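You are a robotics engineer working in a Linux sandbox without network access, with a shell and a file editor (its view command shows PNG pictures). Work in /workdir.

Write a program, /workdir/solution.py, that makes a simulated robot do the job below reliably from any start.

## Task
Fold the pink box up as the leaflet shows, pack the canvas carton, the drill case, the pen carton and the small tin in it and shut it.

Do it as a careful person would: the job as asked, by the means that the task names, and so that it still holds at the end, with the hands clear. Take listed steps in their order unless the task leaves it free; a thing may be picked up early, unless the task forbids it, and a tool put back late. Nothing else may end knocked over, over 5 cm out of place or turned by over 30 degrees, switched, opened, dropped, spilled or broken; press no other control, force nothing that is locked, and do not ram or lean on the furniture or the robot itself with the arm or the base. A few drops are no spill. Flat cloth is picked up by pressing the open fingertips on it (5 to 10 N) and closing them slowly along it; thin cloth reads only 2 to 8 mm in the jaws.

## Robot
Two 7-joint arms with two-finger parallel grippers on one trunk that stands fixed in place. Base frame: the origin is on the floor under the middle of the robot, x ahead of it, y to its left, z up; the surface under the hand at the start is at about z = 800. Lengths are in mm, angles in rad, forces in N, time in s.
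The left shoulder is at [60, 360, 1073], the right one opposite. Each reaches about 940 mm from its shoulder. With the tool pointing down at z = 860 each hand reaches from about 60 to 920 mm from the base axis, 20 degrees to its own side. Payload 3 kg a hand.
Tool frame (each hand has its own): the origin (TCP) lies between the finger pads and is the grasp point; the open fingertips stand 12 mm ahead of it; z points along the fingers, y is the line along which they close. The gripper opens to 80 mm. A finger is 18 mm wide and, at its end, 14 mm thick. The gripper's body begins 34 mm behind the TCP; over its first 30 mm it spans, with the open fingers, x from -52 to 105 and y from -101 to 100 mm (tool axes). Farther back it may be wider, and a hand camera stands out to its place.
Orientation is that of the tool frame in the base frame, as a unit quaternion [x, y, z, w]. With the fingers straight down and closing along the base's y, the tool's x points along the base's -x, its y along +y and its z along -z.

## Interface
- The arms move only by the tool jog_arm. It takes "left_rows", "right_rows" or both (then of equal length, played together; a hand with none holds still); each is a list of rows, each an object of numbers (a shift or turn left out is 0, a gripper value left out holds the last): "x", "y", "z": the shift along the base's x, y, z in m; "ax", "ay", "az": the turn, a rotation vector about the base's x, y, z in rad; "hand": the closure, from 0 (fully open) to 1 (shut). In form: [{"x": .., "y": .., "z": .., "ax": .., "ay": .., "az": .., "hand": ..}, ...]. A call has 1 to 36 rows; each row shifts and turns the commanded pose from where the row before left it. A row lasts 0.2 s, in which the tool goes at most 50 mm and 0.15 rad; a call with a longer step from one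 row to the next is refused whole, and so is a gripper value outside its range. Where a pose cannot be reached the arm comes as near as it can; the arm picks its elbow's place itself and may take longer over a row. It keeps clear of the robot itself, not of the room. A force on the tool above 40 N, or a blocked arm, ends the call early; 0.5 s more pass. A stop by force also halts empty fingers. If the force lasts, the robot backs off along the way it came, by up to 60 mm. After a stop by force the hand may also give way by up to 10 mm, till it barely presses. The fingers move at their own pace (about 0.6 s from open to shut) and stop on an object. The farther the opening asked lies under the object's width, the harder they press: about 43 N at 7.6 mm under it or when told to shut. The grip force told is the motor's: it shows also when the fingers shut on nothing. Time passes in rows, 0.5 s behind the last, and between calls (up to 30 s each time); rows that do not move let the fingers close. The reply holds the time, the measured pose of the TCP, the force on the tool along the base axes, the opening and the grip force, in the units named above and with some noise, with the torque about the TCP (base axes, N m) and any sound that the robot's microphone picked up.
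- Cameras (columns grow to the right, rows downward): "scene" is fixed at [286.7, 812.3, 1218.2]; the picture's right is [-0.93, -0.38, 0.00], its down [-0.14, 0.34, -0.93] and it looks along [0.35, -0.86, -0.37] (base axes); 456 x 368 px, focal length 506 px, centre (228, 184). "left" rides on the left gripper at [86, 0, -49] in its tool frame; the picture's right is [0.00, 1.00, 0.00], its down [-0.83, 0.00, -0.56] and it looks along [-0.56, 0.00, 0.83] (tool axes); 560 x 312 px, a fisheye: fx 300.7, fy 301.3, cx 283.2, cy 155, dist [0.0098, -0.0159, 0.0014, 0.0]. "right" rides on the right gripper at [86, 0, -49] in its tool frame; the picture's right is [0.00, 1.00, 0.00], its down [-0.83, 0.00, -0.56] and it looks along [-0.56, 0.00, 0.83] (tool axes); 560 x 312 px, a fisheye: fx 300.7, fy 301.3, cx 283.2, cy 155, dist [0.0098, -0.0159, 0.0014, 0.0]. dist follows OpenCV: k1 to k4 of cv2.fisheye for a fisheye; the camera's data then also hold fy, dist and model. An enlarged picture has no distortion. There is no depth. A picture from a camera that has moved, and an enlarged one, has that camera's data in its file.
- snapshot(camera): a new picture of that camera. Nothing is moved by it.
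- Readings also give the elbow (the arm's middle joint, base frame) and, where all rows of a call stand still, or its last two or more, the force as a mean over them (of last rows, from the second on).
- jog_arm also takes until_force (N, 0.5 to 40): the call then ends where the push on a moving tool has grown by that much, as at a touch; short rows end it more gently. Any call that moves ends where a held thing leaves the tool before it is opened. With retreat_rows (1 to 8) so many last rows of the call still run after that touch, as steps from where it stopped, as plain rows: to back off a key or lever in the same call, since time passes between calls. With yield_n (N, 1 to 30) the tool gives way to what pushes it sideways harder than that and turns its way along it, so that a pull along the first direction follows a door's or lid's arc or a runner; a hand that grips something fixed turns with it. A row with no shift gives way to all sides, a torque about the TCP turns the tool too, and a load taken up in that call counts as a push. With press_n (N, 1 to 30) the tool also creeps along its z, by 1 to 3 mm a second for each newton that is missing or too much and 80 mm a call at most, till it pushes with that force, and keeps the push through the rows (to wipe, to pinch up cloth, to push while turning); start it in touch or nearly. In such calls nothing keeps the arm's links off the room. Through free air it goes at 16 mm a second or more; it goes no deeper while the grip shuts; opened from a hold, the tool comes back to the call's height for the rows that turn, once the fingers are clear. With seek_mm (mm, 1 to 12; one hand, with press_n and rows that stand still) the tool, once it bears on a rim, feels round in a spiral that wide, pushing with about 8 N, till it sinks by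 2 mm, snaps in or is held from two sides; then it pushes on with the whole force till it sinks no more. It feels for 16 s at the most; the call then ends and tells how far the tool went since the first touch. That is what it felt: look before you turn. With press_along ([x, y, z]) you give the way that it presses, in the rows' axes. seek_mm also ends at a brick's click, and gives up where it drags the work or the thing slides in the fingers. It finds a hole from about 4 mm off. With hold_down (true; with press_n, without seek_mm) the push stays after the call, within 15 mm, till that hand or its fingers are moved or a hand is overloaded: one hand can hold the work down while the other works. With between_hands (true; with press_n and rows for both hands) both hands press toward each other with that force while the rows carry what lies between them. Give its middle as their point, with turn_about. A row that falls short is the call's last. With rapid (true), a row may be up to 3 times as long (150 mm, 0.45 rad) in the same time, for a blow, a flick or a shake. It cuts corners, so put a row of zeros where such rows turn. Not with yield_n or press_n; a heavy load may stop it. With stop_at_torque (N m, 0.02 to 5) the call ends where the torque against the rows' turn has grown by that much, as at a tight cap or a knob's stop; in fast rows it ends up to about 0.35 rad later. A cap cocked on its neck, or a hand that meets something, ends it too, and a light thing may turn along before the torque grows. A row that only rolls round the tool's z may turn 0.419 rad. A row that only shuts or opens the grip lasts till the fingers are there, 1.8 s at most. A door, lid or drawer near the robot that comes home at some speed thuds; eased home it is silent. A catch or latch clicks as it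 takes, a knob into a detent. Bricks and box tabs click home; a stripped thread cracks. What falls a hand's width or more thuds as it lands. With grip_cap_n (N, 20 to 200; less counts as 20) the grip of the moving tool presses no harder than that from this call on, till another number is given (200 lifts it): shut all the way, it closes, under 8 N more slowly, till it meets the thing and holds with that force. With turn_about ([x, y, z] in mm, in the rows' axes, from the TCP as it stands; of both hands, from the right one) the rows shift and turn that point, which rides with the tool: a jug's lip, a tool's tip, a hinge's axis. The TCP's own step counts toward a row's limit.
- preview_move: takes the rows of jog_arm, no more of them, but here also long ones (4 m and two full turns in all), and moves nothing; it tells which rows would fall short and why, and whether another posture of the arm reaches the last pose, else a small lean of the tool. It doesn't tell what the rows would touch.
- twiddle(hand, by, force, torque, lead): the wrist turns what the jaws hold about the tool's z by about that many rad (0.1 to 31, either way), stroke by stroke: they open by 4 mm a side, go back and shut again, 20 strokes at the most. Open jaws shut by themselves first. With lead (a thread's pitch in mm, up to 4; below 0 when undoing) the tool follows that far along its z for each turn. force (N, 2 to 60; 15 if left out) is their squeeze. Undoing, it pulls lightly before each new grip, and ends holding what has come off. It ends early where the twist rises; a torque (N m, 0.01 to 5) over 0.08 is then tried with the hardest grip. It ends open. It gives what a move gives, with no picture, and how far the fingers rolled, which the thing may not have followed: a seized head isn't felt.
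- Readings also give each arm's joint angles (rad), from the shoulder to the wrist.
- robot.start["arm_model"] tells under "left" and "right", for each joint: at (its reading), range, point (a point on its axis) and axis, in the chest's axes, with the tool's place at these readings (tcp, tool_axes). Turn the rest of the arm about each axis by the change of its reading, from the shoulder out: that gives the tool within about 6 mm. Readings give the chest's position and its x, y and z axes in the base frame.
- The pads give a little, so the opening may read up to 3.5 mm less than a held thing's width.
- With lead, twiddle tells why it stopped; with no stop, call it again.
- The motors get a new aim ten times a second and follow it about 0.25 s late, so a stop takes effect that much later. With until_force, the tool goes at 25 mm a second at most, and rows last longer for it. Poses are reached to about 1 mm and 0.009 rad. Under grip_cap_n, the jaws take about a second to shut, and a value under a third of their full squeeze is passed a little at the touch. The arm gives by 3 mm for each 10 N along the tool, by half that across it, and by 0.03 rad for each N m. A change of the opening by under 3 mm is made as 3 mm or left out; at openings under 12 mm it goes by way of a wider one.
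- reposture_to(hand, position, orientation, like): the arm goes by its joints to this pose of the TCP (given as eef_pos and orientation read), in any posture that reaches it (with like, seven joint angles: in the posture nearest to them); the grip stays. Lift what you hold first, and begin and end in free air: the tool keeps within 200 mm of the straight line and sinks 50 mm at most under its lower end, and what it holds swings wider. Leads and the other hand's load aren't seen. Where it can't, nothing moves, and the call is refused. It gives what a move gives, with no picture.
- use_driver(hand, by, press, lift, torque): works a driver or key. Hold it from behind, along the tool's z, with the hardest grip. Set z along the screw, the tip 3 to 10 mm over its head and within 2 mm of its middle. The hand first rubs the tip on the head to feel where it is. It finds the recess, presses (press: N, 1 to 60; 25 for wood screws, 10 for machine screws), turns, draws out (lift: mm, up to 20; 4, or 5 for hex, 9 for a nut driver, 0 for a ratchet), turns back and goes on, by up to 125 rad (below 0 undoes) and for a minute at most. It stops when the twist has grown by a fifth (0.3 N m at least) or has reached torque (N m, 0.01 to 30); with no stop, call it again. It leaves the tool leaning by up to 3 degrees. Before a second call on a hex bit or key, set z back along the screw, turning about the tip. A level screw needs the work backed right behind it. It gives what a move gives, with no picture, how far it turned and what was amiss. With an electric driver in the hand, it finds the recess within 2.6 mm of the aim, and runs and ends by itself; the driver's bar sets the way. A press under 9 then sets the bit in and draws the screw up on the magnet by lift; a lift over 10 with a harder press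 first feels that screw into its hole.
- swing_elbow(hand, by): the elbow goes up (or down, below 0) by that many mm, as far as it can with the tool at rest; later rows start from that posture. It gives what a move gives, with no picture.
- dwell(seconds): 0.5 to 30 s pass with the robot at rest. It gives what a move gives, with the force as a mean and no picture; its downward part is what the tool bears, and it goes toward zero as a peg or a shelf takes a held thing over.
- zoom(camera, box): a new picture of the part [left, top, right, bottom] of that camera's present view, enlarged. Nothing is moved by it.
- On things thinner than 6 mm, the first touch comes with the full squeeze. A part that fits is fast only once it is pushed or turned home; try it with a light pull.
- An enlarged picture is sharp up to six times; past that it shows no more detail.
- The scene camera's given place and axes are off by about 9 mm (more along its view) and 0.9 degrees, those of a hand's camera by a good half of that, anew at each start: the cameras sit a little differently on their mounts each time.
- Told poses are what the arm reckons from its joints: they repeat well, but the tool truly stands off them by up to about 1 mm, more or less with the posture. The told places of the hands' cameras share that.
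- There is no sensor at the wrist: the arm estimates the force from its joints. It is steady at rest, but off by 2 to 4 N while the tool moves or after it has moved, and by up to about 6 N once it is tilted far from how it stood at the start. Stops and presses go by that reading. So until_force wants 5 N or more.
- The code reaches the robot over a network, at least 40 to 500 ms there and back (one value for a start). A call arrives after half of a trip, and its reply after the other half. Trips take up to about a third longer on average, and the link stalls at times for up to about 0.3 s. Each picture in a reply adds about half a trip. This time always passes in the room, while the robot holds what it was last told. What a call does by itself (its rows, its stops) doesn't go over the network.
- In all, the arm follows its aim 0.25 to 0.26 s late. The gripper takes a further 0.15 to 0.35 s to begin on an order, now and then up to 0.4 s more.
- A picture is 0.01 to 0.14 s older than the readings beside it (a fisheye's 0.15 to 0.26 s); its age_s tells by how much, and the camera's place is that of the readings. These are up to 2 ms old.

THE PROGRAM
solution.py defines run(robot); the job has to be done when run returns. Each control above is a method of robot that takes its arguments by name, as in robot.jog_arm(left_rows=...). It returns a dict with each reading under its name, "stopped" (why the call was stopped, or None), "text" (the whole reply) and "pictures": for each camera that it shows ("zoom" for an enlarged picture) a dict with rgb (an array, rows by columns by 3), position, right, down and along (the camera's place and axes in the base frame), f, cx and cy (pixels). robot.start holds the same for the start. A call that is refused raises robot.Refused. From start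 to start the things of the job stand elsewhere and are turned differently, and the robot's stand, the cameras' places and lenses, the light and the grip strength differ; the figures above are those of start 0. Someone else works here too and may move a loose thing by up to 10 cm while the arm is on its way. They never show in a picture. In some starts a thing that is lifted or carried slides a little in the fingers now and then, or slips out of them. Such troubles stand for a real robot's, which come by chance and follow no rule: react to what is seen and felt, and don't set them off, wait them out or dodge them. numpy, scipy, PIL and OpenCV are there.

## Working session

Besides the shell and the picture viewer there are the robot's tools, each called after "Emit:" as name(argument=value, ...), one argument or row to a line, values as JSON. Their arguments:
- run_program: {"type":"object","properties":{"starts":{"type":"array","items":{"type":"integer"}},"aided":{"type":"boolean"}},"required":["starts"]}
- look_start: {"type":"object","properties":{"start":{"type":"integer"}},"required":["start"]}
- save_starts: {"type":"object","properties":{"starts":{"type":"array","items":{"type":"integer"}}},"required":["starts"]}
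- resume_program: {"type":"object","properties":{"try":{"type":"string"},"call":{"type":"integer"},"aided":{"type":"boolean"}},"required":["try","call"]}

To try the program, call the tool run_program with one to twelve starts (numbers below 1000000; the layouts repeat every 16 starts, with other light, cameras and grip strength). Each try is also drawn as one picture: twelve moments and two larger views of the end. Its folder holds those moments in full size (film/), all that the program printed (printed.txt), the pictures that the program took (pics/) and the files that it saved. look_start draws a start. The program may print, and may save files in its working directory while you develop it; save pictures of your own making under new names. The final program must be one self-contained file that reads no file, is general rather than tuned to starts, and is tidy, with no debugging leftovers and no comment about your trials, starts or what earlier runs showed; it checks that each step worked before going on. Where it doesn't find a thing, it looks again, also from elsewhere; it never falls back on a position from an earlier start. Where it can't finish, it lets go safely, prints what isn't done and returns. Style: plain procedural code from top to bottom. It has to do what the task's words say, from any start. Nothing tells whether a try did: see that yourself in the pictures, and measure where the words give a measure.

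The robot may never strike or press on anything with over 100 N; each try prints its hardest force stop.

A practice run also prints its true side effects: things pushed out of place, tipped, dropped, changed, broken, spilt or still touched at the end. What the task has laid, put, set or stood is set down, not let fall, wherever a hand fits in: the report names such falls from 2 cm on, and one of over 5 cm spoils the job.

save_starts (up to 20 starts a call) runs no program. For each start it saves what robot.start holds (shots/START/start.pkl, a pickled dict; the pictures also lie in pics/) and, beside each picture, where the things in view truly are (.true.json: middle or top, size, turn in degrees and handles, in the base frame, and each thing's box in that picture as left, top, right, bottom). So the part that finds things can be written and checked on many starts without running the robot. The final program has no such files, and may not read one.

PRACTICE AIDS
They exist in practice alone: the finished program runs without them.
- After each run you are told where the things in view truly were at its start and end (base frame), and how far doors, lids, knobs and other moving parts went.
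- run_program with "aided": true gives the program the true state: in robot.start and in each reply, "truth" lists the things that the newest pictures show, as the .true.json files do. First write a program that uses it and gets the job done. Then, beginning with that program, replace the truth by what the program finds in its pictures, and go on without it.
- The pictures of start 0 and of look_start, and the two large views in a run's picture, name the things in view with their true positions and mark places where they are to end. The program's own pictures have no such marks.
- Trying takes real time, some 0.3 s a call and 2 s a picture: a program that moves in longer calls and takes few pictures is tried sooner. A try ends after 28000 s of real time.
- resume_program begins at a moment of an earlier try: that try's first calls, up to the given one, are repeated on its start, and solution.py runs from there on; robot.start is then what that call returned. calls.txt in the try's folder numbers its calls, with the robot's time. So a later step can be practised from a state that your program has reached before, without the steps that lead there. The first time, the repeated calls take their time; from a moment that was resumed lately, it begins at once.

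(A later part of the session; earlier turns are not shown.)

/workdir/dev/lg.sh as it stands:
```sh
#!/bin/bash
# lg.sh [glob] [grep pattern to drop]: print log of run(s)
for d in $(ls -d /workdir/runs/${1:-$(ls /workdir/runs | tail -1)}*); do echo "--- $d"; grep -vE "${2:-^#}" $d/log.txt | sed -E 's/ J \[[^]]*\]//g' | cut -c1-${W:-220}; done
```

```bash
cd /workdir; dev/lg.sh; grep -E "roll_front|curl" $(ls -d runs/* | tail -1)/log.txt | cut -c1-150
```

```text
--- /workdir/runs/045_start10
== 0 look round call 0
! 5 feel_table<calibrate_right  r [30.6  0.8 15.5] F [ 1.2 -0.3  0.6] w 0.0 stopped in row 8 (right hand): the force on the tool changed by as much as was asked; the commanded pose now lies on the row's line, as far alon
i 16 r drill case 604,-20,5 s 0.88 err 0.3,-1.1,0 z 810.0 tilt 0
i 16 r small tin 509,-64,-0 s 0.60 err 0.9,-1.4,57 z 809.0 tilt 0
i 16 r pen carton 578,125,112 s 0.88 err 0.2,-1.2,0 z 809.0 tilt 0
i 16 r canvas carton 578,304,14 s 0.67 err 0.1,1.4,0 z 810.0 tilt 0
S table 800.0 edge 479 leaflet [684.9 -80. ] lane -270 [-2.2  5.3 -8.2 -0.9  0.2  0.6]
== 1 lay the blank at the table's edge call 16
@ 18 r box 669.4,-291.3,-5.4 cov 1.00 err 0.4,-0.3,0.6
@ 25 r box 663.1,-352.8,-5.5 cov 1.00 err 0.1,0.2,0.5
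@ 32 r box 619.8,-340.4,13.4 cov 1.00 err -0.2,-0.4,0.4
@ 39 r box 576.1,-330.9,32.1 cov 1.00 err 0.1,0.1,0.1
@ 46 r box 539.3,-334.7,46.4 cov 1.00 err 0.3,-0.7,0.4
@ 53 r box 500.1,-351.0,64.7 cov 0.99 err 2.1,-2.0,-0.3
! 57 drag_blank<lay_blank  r [ -59.6 -109.7   15.4] F [ 1.   1.1 -0.7] w 80.0 stops so far: 1, the hardest at 40 N stopped in row 4 (right hand): the force on the tool passed its limit at 40 N (the readings are from afte
P drag the blank: stopped in row 4 (right hand): the force on the tool passed its limit at 40 N (the readings are from after the stop); the commanded pose is now the measured one
! 58 back_off<lay_blank  r [ -59.6 -109.7   15.4] F [ 0.8  1.  -1.5] w 80.0 stops so far: 1, the hardest at 40 N
! 59 back_off<lay_blank  r [ -59.2 -109.9  125.3] F [ 2.4 -0.1  0.2] w 79.7 stops so far: 1, the hardest at 40 N
! 60 travel<look_at  r [-26.   -6.5 309.2] F [ 0.6 -0.8  0. ] w 79.7 stops so far: 1, the hardest at 40 N
@ 61 r box 494.2,-335.0,70.6 cov 1.00 err 0.2,-1.0,0.6
! 62 travel<approach  r [ -85.4 -114.8   54.7] F [1.  0.8 1.1] w 79.7 stops so far: 1, the hardest at 40 N
! 63 drag_blank<lay_blank  r [ -85.6 -114.5   17.8] F [1.  0.1 0.4] w 79.7 stops so far: 1, the hardest at 40 N
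! 64 drag_blank<lay_blank  r [ -85.5 -115.2   15.2] F [-5.4  2.6 22.4] w 79.7 stops so far: 1, the hardest at 40 N
! 65 drag_blank<lay_blank  r [  11.2 -106.2   14.8] F [-2.1 -8.  21. ] w 80.0 stops so far: 1, the hardest at 40 N
! 66 drag_blank<lay_blank  r [  12.8 -102.7   45.5] F [ 1.3 -1.  -0.2] w 79.7 stops so far: 1, the hardest at 40 N
! 67 travel<look_at  r [-20.1  -3.7 308.8] F [1.6 0.6 0.1] w 79.7 stops so far: 1, the hardest at 40 N
@ 68 r box 482.0,-279.7,89.7 cov 1.00 err -0.0,-0.7,-0.3
! 69 travel<approach  r [ -85.9 -114.7   55. ] F [ 0.4 -0.5 -0.3] w 79.7 stops so far: 1, the hardest at 40 N
! 70 drag_blank<lay_blank  r [ -85.5 -114.5   18. ] F [ 1.  -0.3 -0.2] w 79.7 stops so far: 1, the hardest at 40 N
! 71 drag_blank<lay_blank  r [ -85.7 -115.3   15.2] F [-4.8 -1.5 21. ] w 79.7 stops so far: 1, the hardest at 40 N
! 72 drag_blank<lay_blank  r [ -77.1 -117.    15.3] F [-1.5 -7.9 19.3] w 79.7 stops so far: 1, the hardest at 40 N
! 73 drag_blank<lay_blank  r [ -74.2 -114.7   44.8] F [ 1.5 -0.7 -0.4] w 79.7 stops so far: 1, the hardest at 40 N
! 74 travel<look_at  r [ -1.1  -0.  309.3] F [ 1.4 -0.4 -0.9] w 79.7 stops so far: 1, the hardest at 40 N
@ 75 r box 482.9,-269.9,89.7 cov 0.99 err 0.9,-0.9,-0.3
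== 2 calibrate the left hand's camera call 75
! 76 travel<look_at  r [ -1.   -0.8 309.1] F [ 1.1 -0.7 -0.9] w 79.7 stops so far: 1, the hardest at 40 N
@ 77 r box 483.3,-269.7,89.7 cov 1.00 err 1.3,-0.7,-0.3
! 78 travel<park  r [-231.8   21.4  299.5] F [-0.6  0.2 -1.2] w 79.7 stops so far: 1, the hardest at 40 N
! 79 travel<look_at  l [218.7  45.3 249.6] F [-1.4  1.  -0.4] w 80.0 stops so far: 1, the hardest at 40 N
! 81 travel<look_at  l [129.9  28.5 238.4] F [-2.5  0.8 -1.7] w 80.0 stops so far: 1, the hardest at 40 N
! 83 travel<park  l [718.5  88.3 300.2] F [-2.1  2.1 -1.3] w 80.0 stops so far: 1, the hardest at 40 N
== 3 fold the side walls call 83
! 84 travel<look_at  r [ -0.9  -1.1 308.7] F [1.1 0.2 0.5] w 79.7 stops so far: 1, the hardest at 40 N
@ 85 r box 483.2,-269.5,89.7 cov 0.99 err 1.2,-0.5,-0.3
! 86 travel<approach  r [-183.1   67.1   94.5] F [2.3 0.2 1.3] w 49.9 stops so far: 1, the hardest at 40 N
! 87 clamp_and_fold<fold_panel  r [-142.6   66.8    4.6] F [ 2.6 -1.3  1.5] w 49.9 stops so far: 1, the hardest at 40 N
! 88 clamp_and_fold<fold_panel  r [-142.6   66.8    4.6] F [ 2.9 -0.9  1.3] w 12.8 stops so far: 1, the hardest at 40 N
! 89 clamp_and_fold<fold_panel  r [-137.7   66.7   28.1] F [ 2.6 -0.2  1.5] w 12.8 stops so far: 1, the hardest at 40 N
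! 90 clamp_and_fold<fold_panel  r [-137.6   66.7   28.2] F [2.6 0.  2.4] w 2.6 stops so far: 1, the hardest at 40 N
! 91 clamp_and_fold<fold_panel  r [-57.7  66.6  42.6] F [ 2.1 -0.1  4.5] w 1.9 stops so far: 1, the hardest at 40 N
! 92 clamp_and_fold<fold_panel  r [-106.   67.   53.] F [-0.8  1.3  4.8] w 1.9 stops so far: 1, the hardest at 40 N
! 93 clamp_and_fold<fold_panel  r [-106.4   67.    51.9] F [ 0.8 -0.1  1.4] w 30.1 stops so far: 1, the hardest at 40 N
! 94 clamp_and_fold<fold_panel  r [-106.7   66.9  141.7] F [ 0.2  0.6 -1.3] w 30.1 stops so far: 1, the hardest at 40 N
! 95 travel<look_at  r [ -1.   18.7 308.8] F [ 3.2 -1.1 -0.2] w 80.0 stops so far: 1, the hardest at 40 N
@ 96 r box 484.6,-270.1,89.3 cov 0.99 err 0.6,-0.1,0.3 rw=66(64)
! 97 travel<approach  r [180.4  66.6  94.5] F [ 2.6  0.9 -0.2] w 49.9 stops so far: 1, the hardest at 40 N
! 98 clamp_and_fold<fold_panel  r [140.3  66.7   4. ] F [1.5 1.6 0.3] w 49.9 stops so far: 1, the hardest at 40 N
! 99 clamp_and_fold<fold_panel  r [140.3  66.7   4.1] F [1.1 1.4 0. ] w 13.1 stops so far: 1, the hardest at 40 N
! 100 clamp_and_fold<fold_panel  r [135.1  66.7  27.7] F [2.5 0.7 0. ] w 13.1 stops so far: 1, the hardest at 40 N
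! 101 clamp_and_fold<fold_panel  r [135.   66.7  27.8] F [3.3 0.6 1.1] w 2.2 stops so far: 1, the hardest at 40 N
! 102 clamp_and_fold<fold_panel  r [56.4 66.8 41.7] F [ 2.2 -0.8  0.4] w 2.2 stops so far: 1, the hardest at 40 N
! 103 clamp_and_fold<fold_panel  r [103.6  66.3  52.2] F [ 0.9  0.4 -0.5] w 2.2 stops so far: 1, the hardest at 40 N
! 104 clamp_and_fold<fold_panel  r [103.6  66.2  52.1] F [ 1.4  0.5 -0.3] w 30.1 stops so far: 1, the hardest at 40 N
! 105 clamp_and_fold<fold_panel  r [104.4  66.1 142.5] F [ 1.6  2.2 -1. ] w 30.1 stops so far: 1, the hardest at 40 N
! 106 travel<look_at  r [ -2.5  18.7 309.1] F [ 0.7 -0.7  0.5] w 79.7 stops so far: 1, the hardest at 40 N
@ 107 r box 482.1,-272.8,89.4 cov 0.98 err -1.9,-0.8,0.4 lw=65(64)
== 4 fold the ears call 107
! 108 travel<approach  l [127.4  -9.4 134.8] F [-2.4  0.  -1.2] w 49.9 stops so far: 1, the hardest at 40 N
! 109 hold_wall<push_ear  l [108.8 -10.4  43.8] F [-1.2  0.7 -0.8] w 49.9 stops so far: 1, the hardest at 40 N
! 110 hold_wall<push_ear  l [108.7  -9.7  43.8] F [-3.2 -0.9  0.2] w 2.9 stops so far: 1, the hardest at 40 N
! 111 travel<approach  r [-139.7  124.1  121.4] F [1.7 0.9 0.6] w 0.0 stops so far: 1, the hardest at 40 N
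! 112 push_ear<fold_ears  r [-139.8  123.    41.4] F [0.5 1.1 0.1] w 0.0 stops so far: 1, the hardest at 40 N
! 113 push_ear<fold_ears  r [-93.   40.5  41.6] F [0.1 0.5 0.5] w 0.0 stops so far: 1, the hardest at 40 N
! 114 push_ear<fold_ears  r [-78.5 115.8 130.2] F [ 2.1 -0.4  0.4] w 0.0 stops so far: 1, the hardest at 40 N
! 115 travel<look_at  r [-152.1   82.8  232.9] F [ 1.8 -0.1 -0.3] w 80.0 stops so far: 1, the hardest at 40 N
@ 116 r box 485.8,-275.8,90.2 cov 0.94 err -0.2,-1.8,0.2 rw=53(52) rfe=90(88)
! 117 travel<approach  r [-130.7   -1.2  133.8] F [1.6 0.3 0. ] w 49.9 stops so far: 1, the hardest at 40 N
! 118 hold_wall<push_ear  r [-112.1   -1.4   43. ] F [ 1.8 -1.1  0.2] w 49.9 stops so far: 1, the hardest at 40 N
! 119 hold_wall<push_ear  r [-110.8   -1.4   44. ] F [1.5 1.7 2. ] w 2.9 stops so far: 1, the hardest at 40 N
! 120 release_wall<push_ear  l [112.   -7.3  43.8] F [-2.6 -0.9 -1.9] w 39.7 stops so far: 1, the hardest at 40 N
! 121 release_wall<push_ear  l [128.9  -7.9 130.4] F [-3.2 -0.1 -0.1] w 39.7 stops so far: 1, the hardest at 40 N
! 122 travel<approach  l [137.  125.9 122.5] F [-2.6  0.5 -0.9] w 0.0 stops so far: 1, the hardest at 40 N
! 123 push_ear<fold_ears  l [136.8 125.4  42.7] F [-1.5  1.5 -1.4] w 0.0 stops so far: 1, the hardest at 40 N
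! 124 push_ear<fold_ears  l [89.7 42.  42.5] F [-2.7  0.8  1.7] w 0.0 stops so far: 1, the hardest at 40 N
! 125 push_ear<fold_ears  l [ 75.4 117.  129.8] F [-2.   0.8 -1.1] w 0.0 stops so far: 1, the hardest at 40 N
! 126 travel<look_at  l [149.   83.9 233.7] F [-1.4  0.3 -1.4] w 79.4 stops so far: 1, the hardest at 40 N
@ 127 l box 488.7,-276.6,89.8 cov 0.93 err 2.7,0.4,-0.2 lw=55(53) lfe=90(89) rw=69(65)
! 128 travel<approach  l [ 136.8 -124.4  121.7] F [-1.8 -0.1 -0.3] w 0.0 stops so far: 1, the hardest at 40 N
! 129 push_ear<fold_ears  l [ 139.5 -127.2   45.7] F [-0.4  6.5  8.5] w 0.0 stops so far: 1, the hardest at 40 N
! 130 push_ear<fold_ears  l [ 89.2 -40.7  42.1] F [-1.8 -0.3 -0.9] w 0.0 stops so far: 1, the hardest at 40 N
! 131 push_ear<fold_ears  l [  75.7 -115.9  129.1] F [-0.7  0.4 -1.5] w 0.0 stops so far: 1, the hardest at 40 N
! 132 travel<look_at  l [148.5 -35.  232.7] F [-2.1  0.2 -1.3] w 80.0 stops so far: 1, the hardest at 40 N
@ 133 l box 484.9,-277.8,90.4 cov 0.97 err 0.9,-0.8,0.4 lw=55(55) lbe=87(88) rw=68(65)
! 134 travel<approach  l [127.1  11.2 134.2] F [-2.1  0.2 -1.3] w 49.9 stops so far: 1, the hardest at 40 N
! 135 hold_wall<push_ear  l [108.9  10.2  42.9] F [-2.5 -0.2 -0.2] w 49.9 stops so far: 1, the hardest at 40 N
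! 136 hold_wall<push_ear  l [109.2  10.3  42.4] F [-3.1  2.5 -1.9] w 2.9 stops so far: 1, the hardest at 40 N
! 137 release_wall<push_ear  r [-110.9   -1.6   43.7] F [ 1.8 -0.3  0.3] w 39.7 stops so far: 1, the hardest at 40 N
! 138 release_wall<push_ear  r [-126.7   -1.4  129.9] F [ 1.3 -0.7  0.1] w 39.7 stops so far: 1, the hardest at 40 N
! 139 travel<approach  r [-139.6 -126.5  121.2] F [ 3.1  0.7 -0.9] w 0.0 stops so far: 1, the hardest at 40 N
! 140 push_ear<fold_ears  r [-139.9 -126.5   40.8] F [ 1.6 -0.5 -0.8] w 0.0 stops so far: 1, the hardest at 40 N
! 141 push_ear<fold_ears  r [-92.  -43.3  41.7] F [0.9 1.3 1.5] w 0.0 stops so far: 1, the hardest at 40 N
! 142 push_ear<fold_ears  r [ -78.4 -117.7  128.7] F [ 0.5  0.6 -0.1] w 0.0 stops so far: 1, the hardest at 40 N
! 143 travel<look_at  r [-151.2  -36.9  232.4] F [ 2.6  0.2 -0.4] w 80.0 stops so far: 1, the hardest at 40 N
@ 144 r box 483.5,-279.3,90.4 cov 0.99 err -0.5,-0.3,0.4 rw=52(52) rbe=90(89)
== 5 roll the front wall call 144
! 145 release_wall<fold_front  l [110.4   8.9  42.4] F [-2.7 -0.3 -0.3] w 39.7 stops so far: 1, the hardest at 40 N
! 146 release_wall<fold_front  l [126.4   9.1 129.2] F [-1.3  0.  -1.6] w 39.7 stops so far: 1, the hardest at 40 N
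! 147 park<fold_front  l [126.7   8.9 199.5] F [-1.3 -0.2 -1.1] w 39.7 stops so far: 1, the hardest at 40 N
! 148 travel<park  l [729.2  79.5 298.5] F [-1.   0.5 -0.9] w 79.7 stops so far: 1, the hardest at 40 N
! 149 travel<approach  r [-128.   -33.   128.6] F [ 0.9 -0.6  0. ] w 49.9 stops so far: 1, the hardest at 40 N
! 150 hold_wall<slide_tray  r [-109.4  -31.9   37.8] F [ 1.7 -0.1  1.2] w 49.9 stops so far: 1, the hardest at 40 N
! 151 hold_wall<slide_tray  r [-108.3  -32.1   40.7] F [1.  2.3 9. ] w 2.9 stops so far: 1, the hardest at 40 N
! 152 slide_tray<place_tray  r [-109.1  -34.9   41.1] F [ 1.8 -0.5  3.5] w 2.9 stops so far: 1, the hardest at 40 N
! 153 release_wall<slide_tray  r [-109.1  -34.7   41.1] F [1.1 0.2 0.3] w 39.7 stops so far: 1, the hardest at 40 N
! 154 release_wall<slide_tray  r [-125.5  -34.4  126.8] F [ 1.1  0.8 -0.2] w 39.7 stops so far: 1, the hardest at 40 N
! 155 travel<look_at  r [-30.7 -10.9 308.7] F [2.9 0.5 0.4] w 79.7 stops so far: 1, the hardest at 40 N
@ 156 r box 518.1,-269.4,59.8 cov 0.75 err 1.1,1.6,-0.2 lw=69(64) rw=61(65)
! 157 travel<approach  r [-127.2  -58.2  128.7] F [ 1.1 -0.1  1.5] w 49.9 stops so far: 1, the hardest at 40 N
! 158 hold_wall<roll_front  r [-108.7  -57.4   37. ] F [ 2.  -0.8  0.6] w 49.9 stops so far: 1, the hardest at 40 N
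! 159 hold_wall<roll_front  r [-108.9  -57.4   37. ] F [ 1.9 -1.3  0.5] w 2.9 stops so far: 1, the hardest at 40 N
! 160 roll_front<fold_front  r [-92.4 -57.9  40.9] F [ 0.9 -0.6 -0.1] w 2.9 stops so far: 1, the hardest at 40 N
! 161 roll_front<fold_front  r [-91.9 -58.2  40.9] F [-3.3  0.  17.5] w 2.9 stops so far: 1, the hardest at 40 N
! 162 travel<approach  l [103.5 219.5 104. ] F [-2.4 -1.5  0.8] w 79.7 stops so far: 1, the hardest at 40 N
! 163 roll_front<fold_front  l [103.4 193.7 -31.8] F [-2.  -0.5  0.5] w 79.7 stops so far: 1, the hardest at 40 N
! 164 roll_front<fold_front  l [ 98.  117.9  59.7] F [-4.4  1.  -0.8] w 79.7 stops so far: 1, the hardest at 40 N
! 165 roll_front<fold_front  l [97.8 86.5 68.6] F [-3.   1.7 -1.9] w 79.7 stops so far: 1, the hardest at 40 N
! 166 roll_front<fold_front  l [77.6 78.3 71.4] F [-3.3  9.   0.6] w 76.8 stops so far: 1, the hardest at 40 N
! 167 roll_front<fold_front  l [75.7 54.5 68. ] F [-5.5  7.9 -0.1] w 77.4 stops so far: 1, the hardest at 40 N
! 168 roll_front<fold_front  l [73.7 35.3 63.1] F [-5.3  3.4  2.5] w 71.7 stops so far: 1, the hardest at 40 N
! 169 roll_front<fold_front  l [72.7 36.3 59.5] F [-1.1  2.3  2.1] w 67.2 stops so far: 1, the hardest at 40 N
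! 170 roll_front<fold_front  l [71.9 36.1 55.2] F [-2.5  3.2  4.5] w 64.6 stops so far: 1, the hardest at 40 N
! 171 roll_front<fold_front  l [70.4 35.8 54.1] F [-2.   3.6  8.8] w 59.8 stops so far: 1, the hardest at 40 N
! 172 roll_front<fold_front  l [68.3 38.  49.1] F [-0.9  3.   4.2] w 57.0 stops so far: 1, the hardest at 40 N
! 173 roll_front<fold_front  l [66.5 41.2 50.2] F [ 1.   2.8 10.8] w 56.3 stops so far: 1, the hardest at 40 N
! 174 roll_front<fold_front  l [ 48.5 105.   42.7] F [ 1.1 -1.2  3.3] w 80.0 stops so far: 1, the hardest at 40 N
! 175 roll_front<fold_front  l [48.4 73.7 34.5] F [-0.6  0.8  1.9] w 45.1 stops so far: 1, the hardest at 40 N
! 176 roll_front<fold_front  l [49.3 72.5 28.5] F [-4.3  8.6  4. ] w 27.8 stops so far: 1, the hardest at 40 N
! 177 roll_front<fold_front  l [48.7 79.2 29.4] F [-4.1  6.2  6. ] w 10.9 stops so far: 1, the hardest at 40 N
! 178 roll_front<fold_front  l [48.8 79.1 29.3] F [-4.3  6.7  6.2] w 11.2 stops so far: 1, the hardest at 40 N
! 179 roll_front<fold_front  l [47.8 82.4 28.9] F [ 0.9 -0.7  3.5] w 9.3 stops so far: 1, the hardest at 40 N
! 180 roll_front<fold_front  l [47.8 82.7 29.1] F [-0.4 -0.4 -1.2] w 16.3 stops so far: 1, the hardest at 40 N
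! 181 roll_front<fold_front  l [47.9 82.6 24.2] F [-2.   1.1  4.3] w 16.3 stops so far: 1, the hardest at 40 N
! 182 roll_front<fold_front  l [47.9 82.4 24.1] F [-2.9  1.2 13.2] w 16.3 stops so far: 1, the hardest at 40 N
! 183 roll_front<fold_front  l [47.8 81.7 24.4] F [-3.7  3.  21.5] w 16.3 stops so far: 1, the hardest at 40 N
! 184 roll_front<fold_front  l [47.9 81.3 24.3] F [-5.5  6.1 26.4] w 16.3 stops so far: 1, the hardest at 40 N
! 185 roll_front<fold_front  l [48.  80.8 24.5] F [-0.2  0.2  0.9] w 40.3 stops so far: 1, the hardest at 40 N
! 186 roll_front<fold_front  l [ 48.7  83.1 100. ] F [-2.3  1.6 -1.1] w 40.3 stops so far: 1, the hardest at 40 N
! 187 park<front_is_locked  l [ 48.   83.4 141.2] F [-2.1  0.2 -0.8] w 40.3 left hand out of reach, approached as far as the arm can: row 2 (row 2: the arm would meet the other arm; short by 25.0 mm and 0.0 rad) stops so
P Stopped: the arm falls short.  Not done: roll the front wall; fold the lid's wings; fold the lid's flap; set the wings upright.
! 188 back_off<let_go  l [ 48.1  83.4 140.9] F [-2.2  0.2 -0.8] w 40.3 stops so far: 1, the hardest at 40 N
! 189 back_off<let_go  l [ 48.2  83.3 140.9] F [-2.1  0.2 -0.7] w 40.3 left hand out of reach, approached as far as the arm can: row 1 (row 1: the arm would meet the other arm; short by 20.0 mm and 0.0 rad) stops so far:
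P The left hand could not be taken clear: the arm falls short
! 190 back_off<let_go  r [-91.7 -59.   38.9] F [ 1.8 -1.1  0.1] w 35.8 stops so far: 1, the hardest at 40 N
! 191 back_off<let_go  r [-92.  -56.9 143.6] F [ 0.3 -0.2  0.1] w 35.8 stops so far: 1, the hardest at 40 N
! 192 park<let_go  r [-92.6 -57.5 195. ] F [ 1.8  0.3 -1.9] w 35.8 stops so far: 1, the hardest at 40 N
! 193 travel<park  r [-229.8  -64.6  295.8] F [ 1.3  1.3 -0.3] w 79.7 stops so far: 1, the hardest at 40 N
! 194 travel<park  r [-228.3  -66.2  300.3] F [ 2.1  1.5 -0.6] w 79.7 stops so far: 1, the hardest at 40 N
! 195 park<let_go  r [-228.6  -65.6  299.8] F [ 0.4  2.1 -0.3] w 79.7 stops so far: 1, the hardest at 40 N
== end call 195
! 158 hold_wall<roll_front  r [-108.7  -57.4   37. ] F [ 2.  -0.8  0.6] w 49.9 J [1.73 -0.55 -2.05 2.62 -0.34 0.20 -2.68] stops so far: 1, the hardest
! 159 hold_wall<roll_front  r [-108.9  -57.4   37. ] F [ 1.9 -1.3  0.5] w 2.9 J [1.73 -0.55 -2.05 2.62 -0.34 0.20 -2.68] stops so far: 1, the hardest 
! 160 roll_front<fold_front  r [-92.4 -57.9  40.9] F [ 0.9 -0.6 -0.1] w 2.9 J [2.21 -0.31 -2.32 2.50 -0.51 0.48 -2.28] stops so far: 1, the hardest at
! 161 roll_front<fold_front  r [-91.9 -58.2  40.9] F [-3.3  0.  17.5] w 2.9 J [2.24 -0.31 -2.35 2.50 -0.50 0.48 -2.29] stops so far: 1, the hardest at
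! 163 roll_front<fold_front  l [103.4 193.7 -31.8] F [-2.  -0.5  0.5] w 79.7 J [1.34 0.63 -0.36 2.14 2.07 0.34 -1.53] stops so far: 1, the hardest at 
! 164 roll_front<fold_front  l [ 98.  117.9  59.7] F [-4.4  1.  -0.8] w 79.7 J [1.11 0.52 -0.35 2.07 1.79 0.75 -1.33] stops so far: 1, the hardest at 
! 165 roll_front<fold_front  l [97.8 86.5 68.6] F [-3.   1.7 -1.9] w 79.7 J [1.10 0.65 -0.44 1.80 1.26 1.04 -0.89] stops so far: 1, the hardest at 40 
! 166 roll_front<fold_front  l [77.6 78.3 71.4] F [-3.3  9.   0.6] w 76.8 J [1.10 0.68 -0.42 1.75 1.27 1.04 -0.85] stops so far: 1, the hardest at 40 
! 167 roll_front<fold_front  l [75.7 54.5 68. ] F [-5.5  7.9 -0.1] w 77.4 J [1.04 0.79 -0.41 1.55 1.17 1.20 -0.74] stops so far: 1, the hardest at 40 
! 168 roll_front<fold_front  l [73.7 35.3 63.1] F [-5.3  3.4  2.5] w 71.7 J [1.03 0.90 -0.44 1.35 1.04 1.29 -0.62] stops so far: 1, the hardest at 40 
! 169 roll_front<fold_front  l [72.7 36.3 59.5] F [-1.1  2.3  2.1] w 67.2 J [1.08 0.89 -0.47 1.37 1.00 1.24 -0.60] stops so far: 1, the hardest at 40 
! 170 roll_front<fold_front  l [71.9 36.1 55.2] F [-2.5  3.2  4.5] w 64.6 J [1.12 0.89 -0.49 1.39 0.96 1.19 -0.57] stops so far: 1, the hardest at 40 
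! 171 roll_front<fold_front  l [70.4 35.8 54.1] F [-2.   3.6  8.8] w 59.8 J [1.23 0.90 -0.58 1.41 0.88 1.12 -0.51] stops so far: 1, the hardest at 40 
! 172 roll_front<fold_front  l [68.3 38.  49.1] F [-0.9  3.   4.2] w 57.0 J [1.29 0.96 -0.64 1.33 0.74 1.18 -0.38] stops so far: 1, the hardest at 40 
! 173 roll_front<fold_front  l [66.5 41.2 50.2] F [ 1.   2.8 10.8] w 56.3 J [1.27 0.95 -0.57 1.30 0.51 1.17 -0.22] stops so far: 1, the hardest at 40 
! 174 roll_front<fold_front  l [ 48.5 105.   42.7] F [ 1.1 -1.2  3.3] w 80.0 J [1.69 0.90 -0.88 1.72 0.85 0.94 1.50] stops so far: 1, the hardest at 4
! 175 roll_front<fold_front  l [48.4 73.7 34.5] F [-0.6  0.8  1.9] w 45.1 J [1.42 0.96 -0.71 1.42 0.69 1.17 1.60] stops so far: 1, the hardest at 40 N
! 176 roll_front<fold_front  l [49.3 72.5 28.5] F [-4.3  8.6  4. ] w 27.8 J [1.37 0.94 -0.62 1.42 0.62 1.13 1.63] stops so far: 1, the hardest at 40 N
! 177 roll_front<fold_front  l [48.7 79.2 29.4] F [-4.1  6.2  6. ] w 10.9 J [1.39 0.92 -0.63 1.46 0.62 1.10 1.62] stops so far: 1, the hardest at 40 N
! 178 roll_front<fold_front  l [48.8 79.1 29.3] F [-4.3  6.7  6.2] w 11.2 J [1.39 0.92 -0.63 1.46 0.62 1.10 1.62] stops so far: 1, the hardest at 40 N
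! 179 roll_front<fold_front  l [47.8 82.4 28.9] F [ 0.9 -0.7  3.5] w 9.3 J [1.46 0.86 -0.65 1.62 0.64 0.88 1.61] stops so far: 1, the hardest at 40 N
! 180 roll_front<fold_front  l [47.8 82.7 29.1] F [-0.4 -0.4 -1.2] w 16.3 J [1.47 0.86 -0.65 1.62 0.64 0.88 1.61] stops so far: 1, the hardest at 40 N
! 181 roll_front<fold_front  l [47.9 82.6 24.2] F [-2.   1.1  4.3] w 16.3 J [1.46 0.87 -0.64 1.62 0.65 0.87 1.61] stops so far: 1, the hardest at 40 N
! 182 roll_front<fold_front  l [47.9 82.4 24.1] F [-2.9  1.2 13.2] w 16.3 J [1.47 0.87 -0.64 1.63 0.65 0.86 1.61] stops so far: 1, the hardest at 40 N
! 183 roll_front<fold_front  l [47.8 81.7 24.4] F [-3.7  3.  21.5] w 16.3 J [1.47 0.87 -0.64 1.63 0.65 0.86 1.61] stops so far: 1, the hardest at 40 N
! 184 roll_front<fold_front  l [47.9 81.3 24.3] F [-5.5  6.1 26.4] w 16.3 J [1.47 0.87 -0.64 1.63 0.65 0.84 1.61] stops so far: 1, the hardest at 40 N
! 185 roll_front<fold_front  l [48.  80.8 24.5] F [-0.2  0.2  0.9] w 40.3 J [1.47 0.86 -0.64 1.63 0.64 0.84 1.61] stops so far: 1, the hardest at 40 N
! 186 roll_front<fold_front  l [ 48.7  83.1 100. ] F [-2.3  1.6 -1.1] w 40.3 J [1.50 0.74 -0.70 1.64 0.55 0.97 1.65] stops so far: 1, the hardest at 4
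```

```bash
cd /workdir && ls && ls src dev runs | head -150 && wc -l src/*.py dev/tail.py && cat src/a_head.py src/b_model.py
```

```text
dev
pics
runs
shots
solution.py
src
start0
v
dev:
__pycache__
build.py
geo.py
kin.py
last.sh
lay.py
lg.sh
lib.py
lib0.py
lid040.py
maps.py
mont.py
off.py
pinch.py
tail.py

runs:
002_start9
003_start9
004_start13
005_start13
006_start13
007_start13
008_start13
009_start13
010_start13
011_start13
012_start13
013_start13
014_start13
015_start13
016_start13
017_start13
018_start13
019_start13
020_start13
021_start13
022_start13
023_start13
024_start13
025_start13
026_start13
027_start13
028_start13
029_start13
030_start13
031_start13
032_start13
033_start13
034_start13
035_start13
036_start13
037_start13
038_start13
039_start13
040_start13
041_start11
041_start2
041_start4
041_start5
041_start8
041_start9
042_start4
043_start11
043_start2
043_start8
044_start13
045_start10

src:
a_head.py
b_model.py
c_vision.py
d_find.py
e_motion.py
f_fold.py
z_run.py
   57 src/a_head.py
   84 src/b_model.py
  222 src/c_vision.py
   98 src/d_find.py
  192 src/e_motion.py
  395 src/f_fold.py
   38 src/z_run.py
   71 dev/tail.py
 1157 total
"""Fold the pink mailer box, pack the four things in it and shut it.

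Lengths are in mm and angles in degrees.  The box frame has its origin on the table under the
middle of the box's floor, +Y toward the front wall, +X toward the left side wall and +Z up.
"""
import re
from types import SimpleNamespace

import cv2
import numpy as np
from scipy.spatial.transform import Rotation

UP = np.array([0., 0., 1.])
DOWN = np.diag([-1., 1., -1.])
HANDS = ('left', 'right')
SIDE = {'left': 1, 'right': -1}
SHOULDER = {'left': np.array([60., 360.]), 'right': np.array([60., -360.])}

S = SimpleNamespace()


def rot(axis, deg):
    return Rotation.from_rotvec(np.radians(deg) * np.asarray(axis, float)).as_matrix()


def rx(deg):
    return rot((1, 0, 0), deg)


def ry(deg):
    return rot((0, 1, 0), deg)


def rz(deg):
    return rot((0, 0, 1), deg)


def cos(deg):
    return np.cos(np.radians(deg))


def sin(deg):
    return np.sin(np.radians(deg))


def heading(v):
    return np.degrees(np.arctan2(v[1], v[0]))


def wrap(deg, period=360):
    return (deg + period / 2) % period - period / 2


def unit(v):
    v = np.asarray(v, float)
    return v / np.linalg.norm(v)


# ---------------------------------------------------------------- the shapes of the things

def mirrored(half):
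    return half + [(-x, y) for x, y in reversed(half)]


def box_panels():
    """name: (parent, a point of the crease, the way outward from it, outline), all as they lie flat."""
    panels = {
        'floor': (None, None, None, mirrored([(91.5, -86.5), (91.5, 86.5)])),
        'front wall': ('floor', (0, 86.5), (0, 1), mirrored([(91.5, 86.5), (91.5, 139.7)])),
        'wall top': ('front wall', (0, 139.7), (0, 1), mirrored([(88.5, 139.7), (88.5, 146.3)])),
        'inner wall': ('wall top', (0, 146.3), (0, 1), mirrored(
            [(88.5, 146.3), (85.5, 198), (67, 198), (65, 201), (33, 201), (31, 198)])),
        'back wall': ('floor', (0, -86.5), (0, -1), mirrored([(91.5, -139.8), (91.5, -86.5)])),
        'lid': ('back wall', (0, -139.8), (0, -1), mirrored([(88, -303), (88, -139.8)])),
        'flap': ('lid', (0, -303), (0, -1), mirrored([(70.5, -347), (82.5, -303)])),
    }
    wing = [(86.7, -146.5), (94, -147), (105, -154), (118.5, -171), (131.5, -194), (131.5, -279), (86.7, -296)]
    ear = [(94, 83.3), (142.7, 83.3), (142.7, 123), (133, 143.3), (94, 143.3)]
    for side, s in SIDE.items():
        wall = [(91.5, -83.3), (144.7, -83.3), (144.7, 83.3), (91.5, 83.3)]
        panels[side + ' wall'] = ('floor', (s * 91.5, 0), (s, 0), [(s * x, y) for x, y in wall])
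        panels[side + ' wing'] = ('lid', (s * 86.7, 0), (s, 0), [(s * x, y) for x, y in wing])
        for end, e in (('front', 1), ('back', -1)):
            panels[f'{side} {end} ear'] = (side + ' wall', (0, e * 83.3), (0, e), [(s * x, e * y) for x, y in ear])
    return panels


def outline_points(corners, spacing):
    """Points along a closed outline, and at each the direction that leads out of it."""
    corners = np.array(corners, float)
    ahead = np.roll(corners, -1, 0)
    sense = np.sign(np.sum(corners[:, 0] * ahead[:, 1] - corners[:, 1] * ahead[:, 0]))
    points, outward, is_corner = [], [], []
    for a, b in zip(corners, ahead):
        n = int(np.ceil(np.linalg.norm(b - a) / spacing))
        along = unit(b - a)
        for i in range(n):
            points.append(np.r_[a + (b - a) * i / n, 0])
            outward.append([sense * along[1], -sense * along[0], 0])
            is_corner.append(i == 0)
    return np.array(points), np.array(outward), np.array(is_corner)


PANELS = box_panels()
OUTLINES = {name: outline_points(panel[3], 6) for name, panel in PANELS.items()}


def box_faces(state):
    """The panels as they stand: (outline, axes, origin, half thickness) in the box frame."""
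    frames = {}
    for name, (parent, crease, outward, _) in PANELS.items():
        if parent is None:
            frames[name] = np.eye(3), 1.5 * UP
            continue
        axes, origin = frames[parent]
        fold = rot((outward[1], -outward[0], 0), state[name])
        crease = np.r_[crease, 0]
        frames[name] = axes @ fold, origin + axes @ (crease - fold @ crease)
    return [(OUTLINES[name], axes, origin, 1.5) for name, (axes, origin) in frames.items()]


def rectangle(a, b):
    return outline_points(mirrored([(a / 2, -b / 2), (a / 2, b / 2)]), 4)


def carton_faces(length, width, height):
    faces = [(rectangle(length, width), np.eye(3), height * UP, 0)]
    for s in (1, -1):
        faces.append((rectangle(length, height), rx(90), np.array([0, s * width / 2, height / 2]), 0))
        faces.append((rectangle(height, width), ry(90), np.array([s * length / 2, 0, height / 2]), 0))
    return faces


def disc(radius):
    return outline_points([(radius * cos(a), radius * sin(a)) for a in range(0, 360, 30)], 3)


def level_face(outline, height):
    return [(outline, np.eye(3), height * UP, 0)]
```

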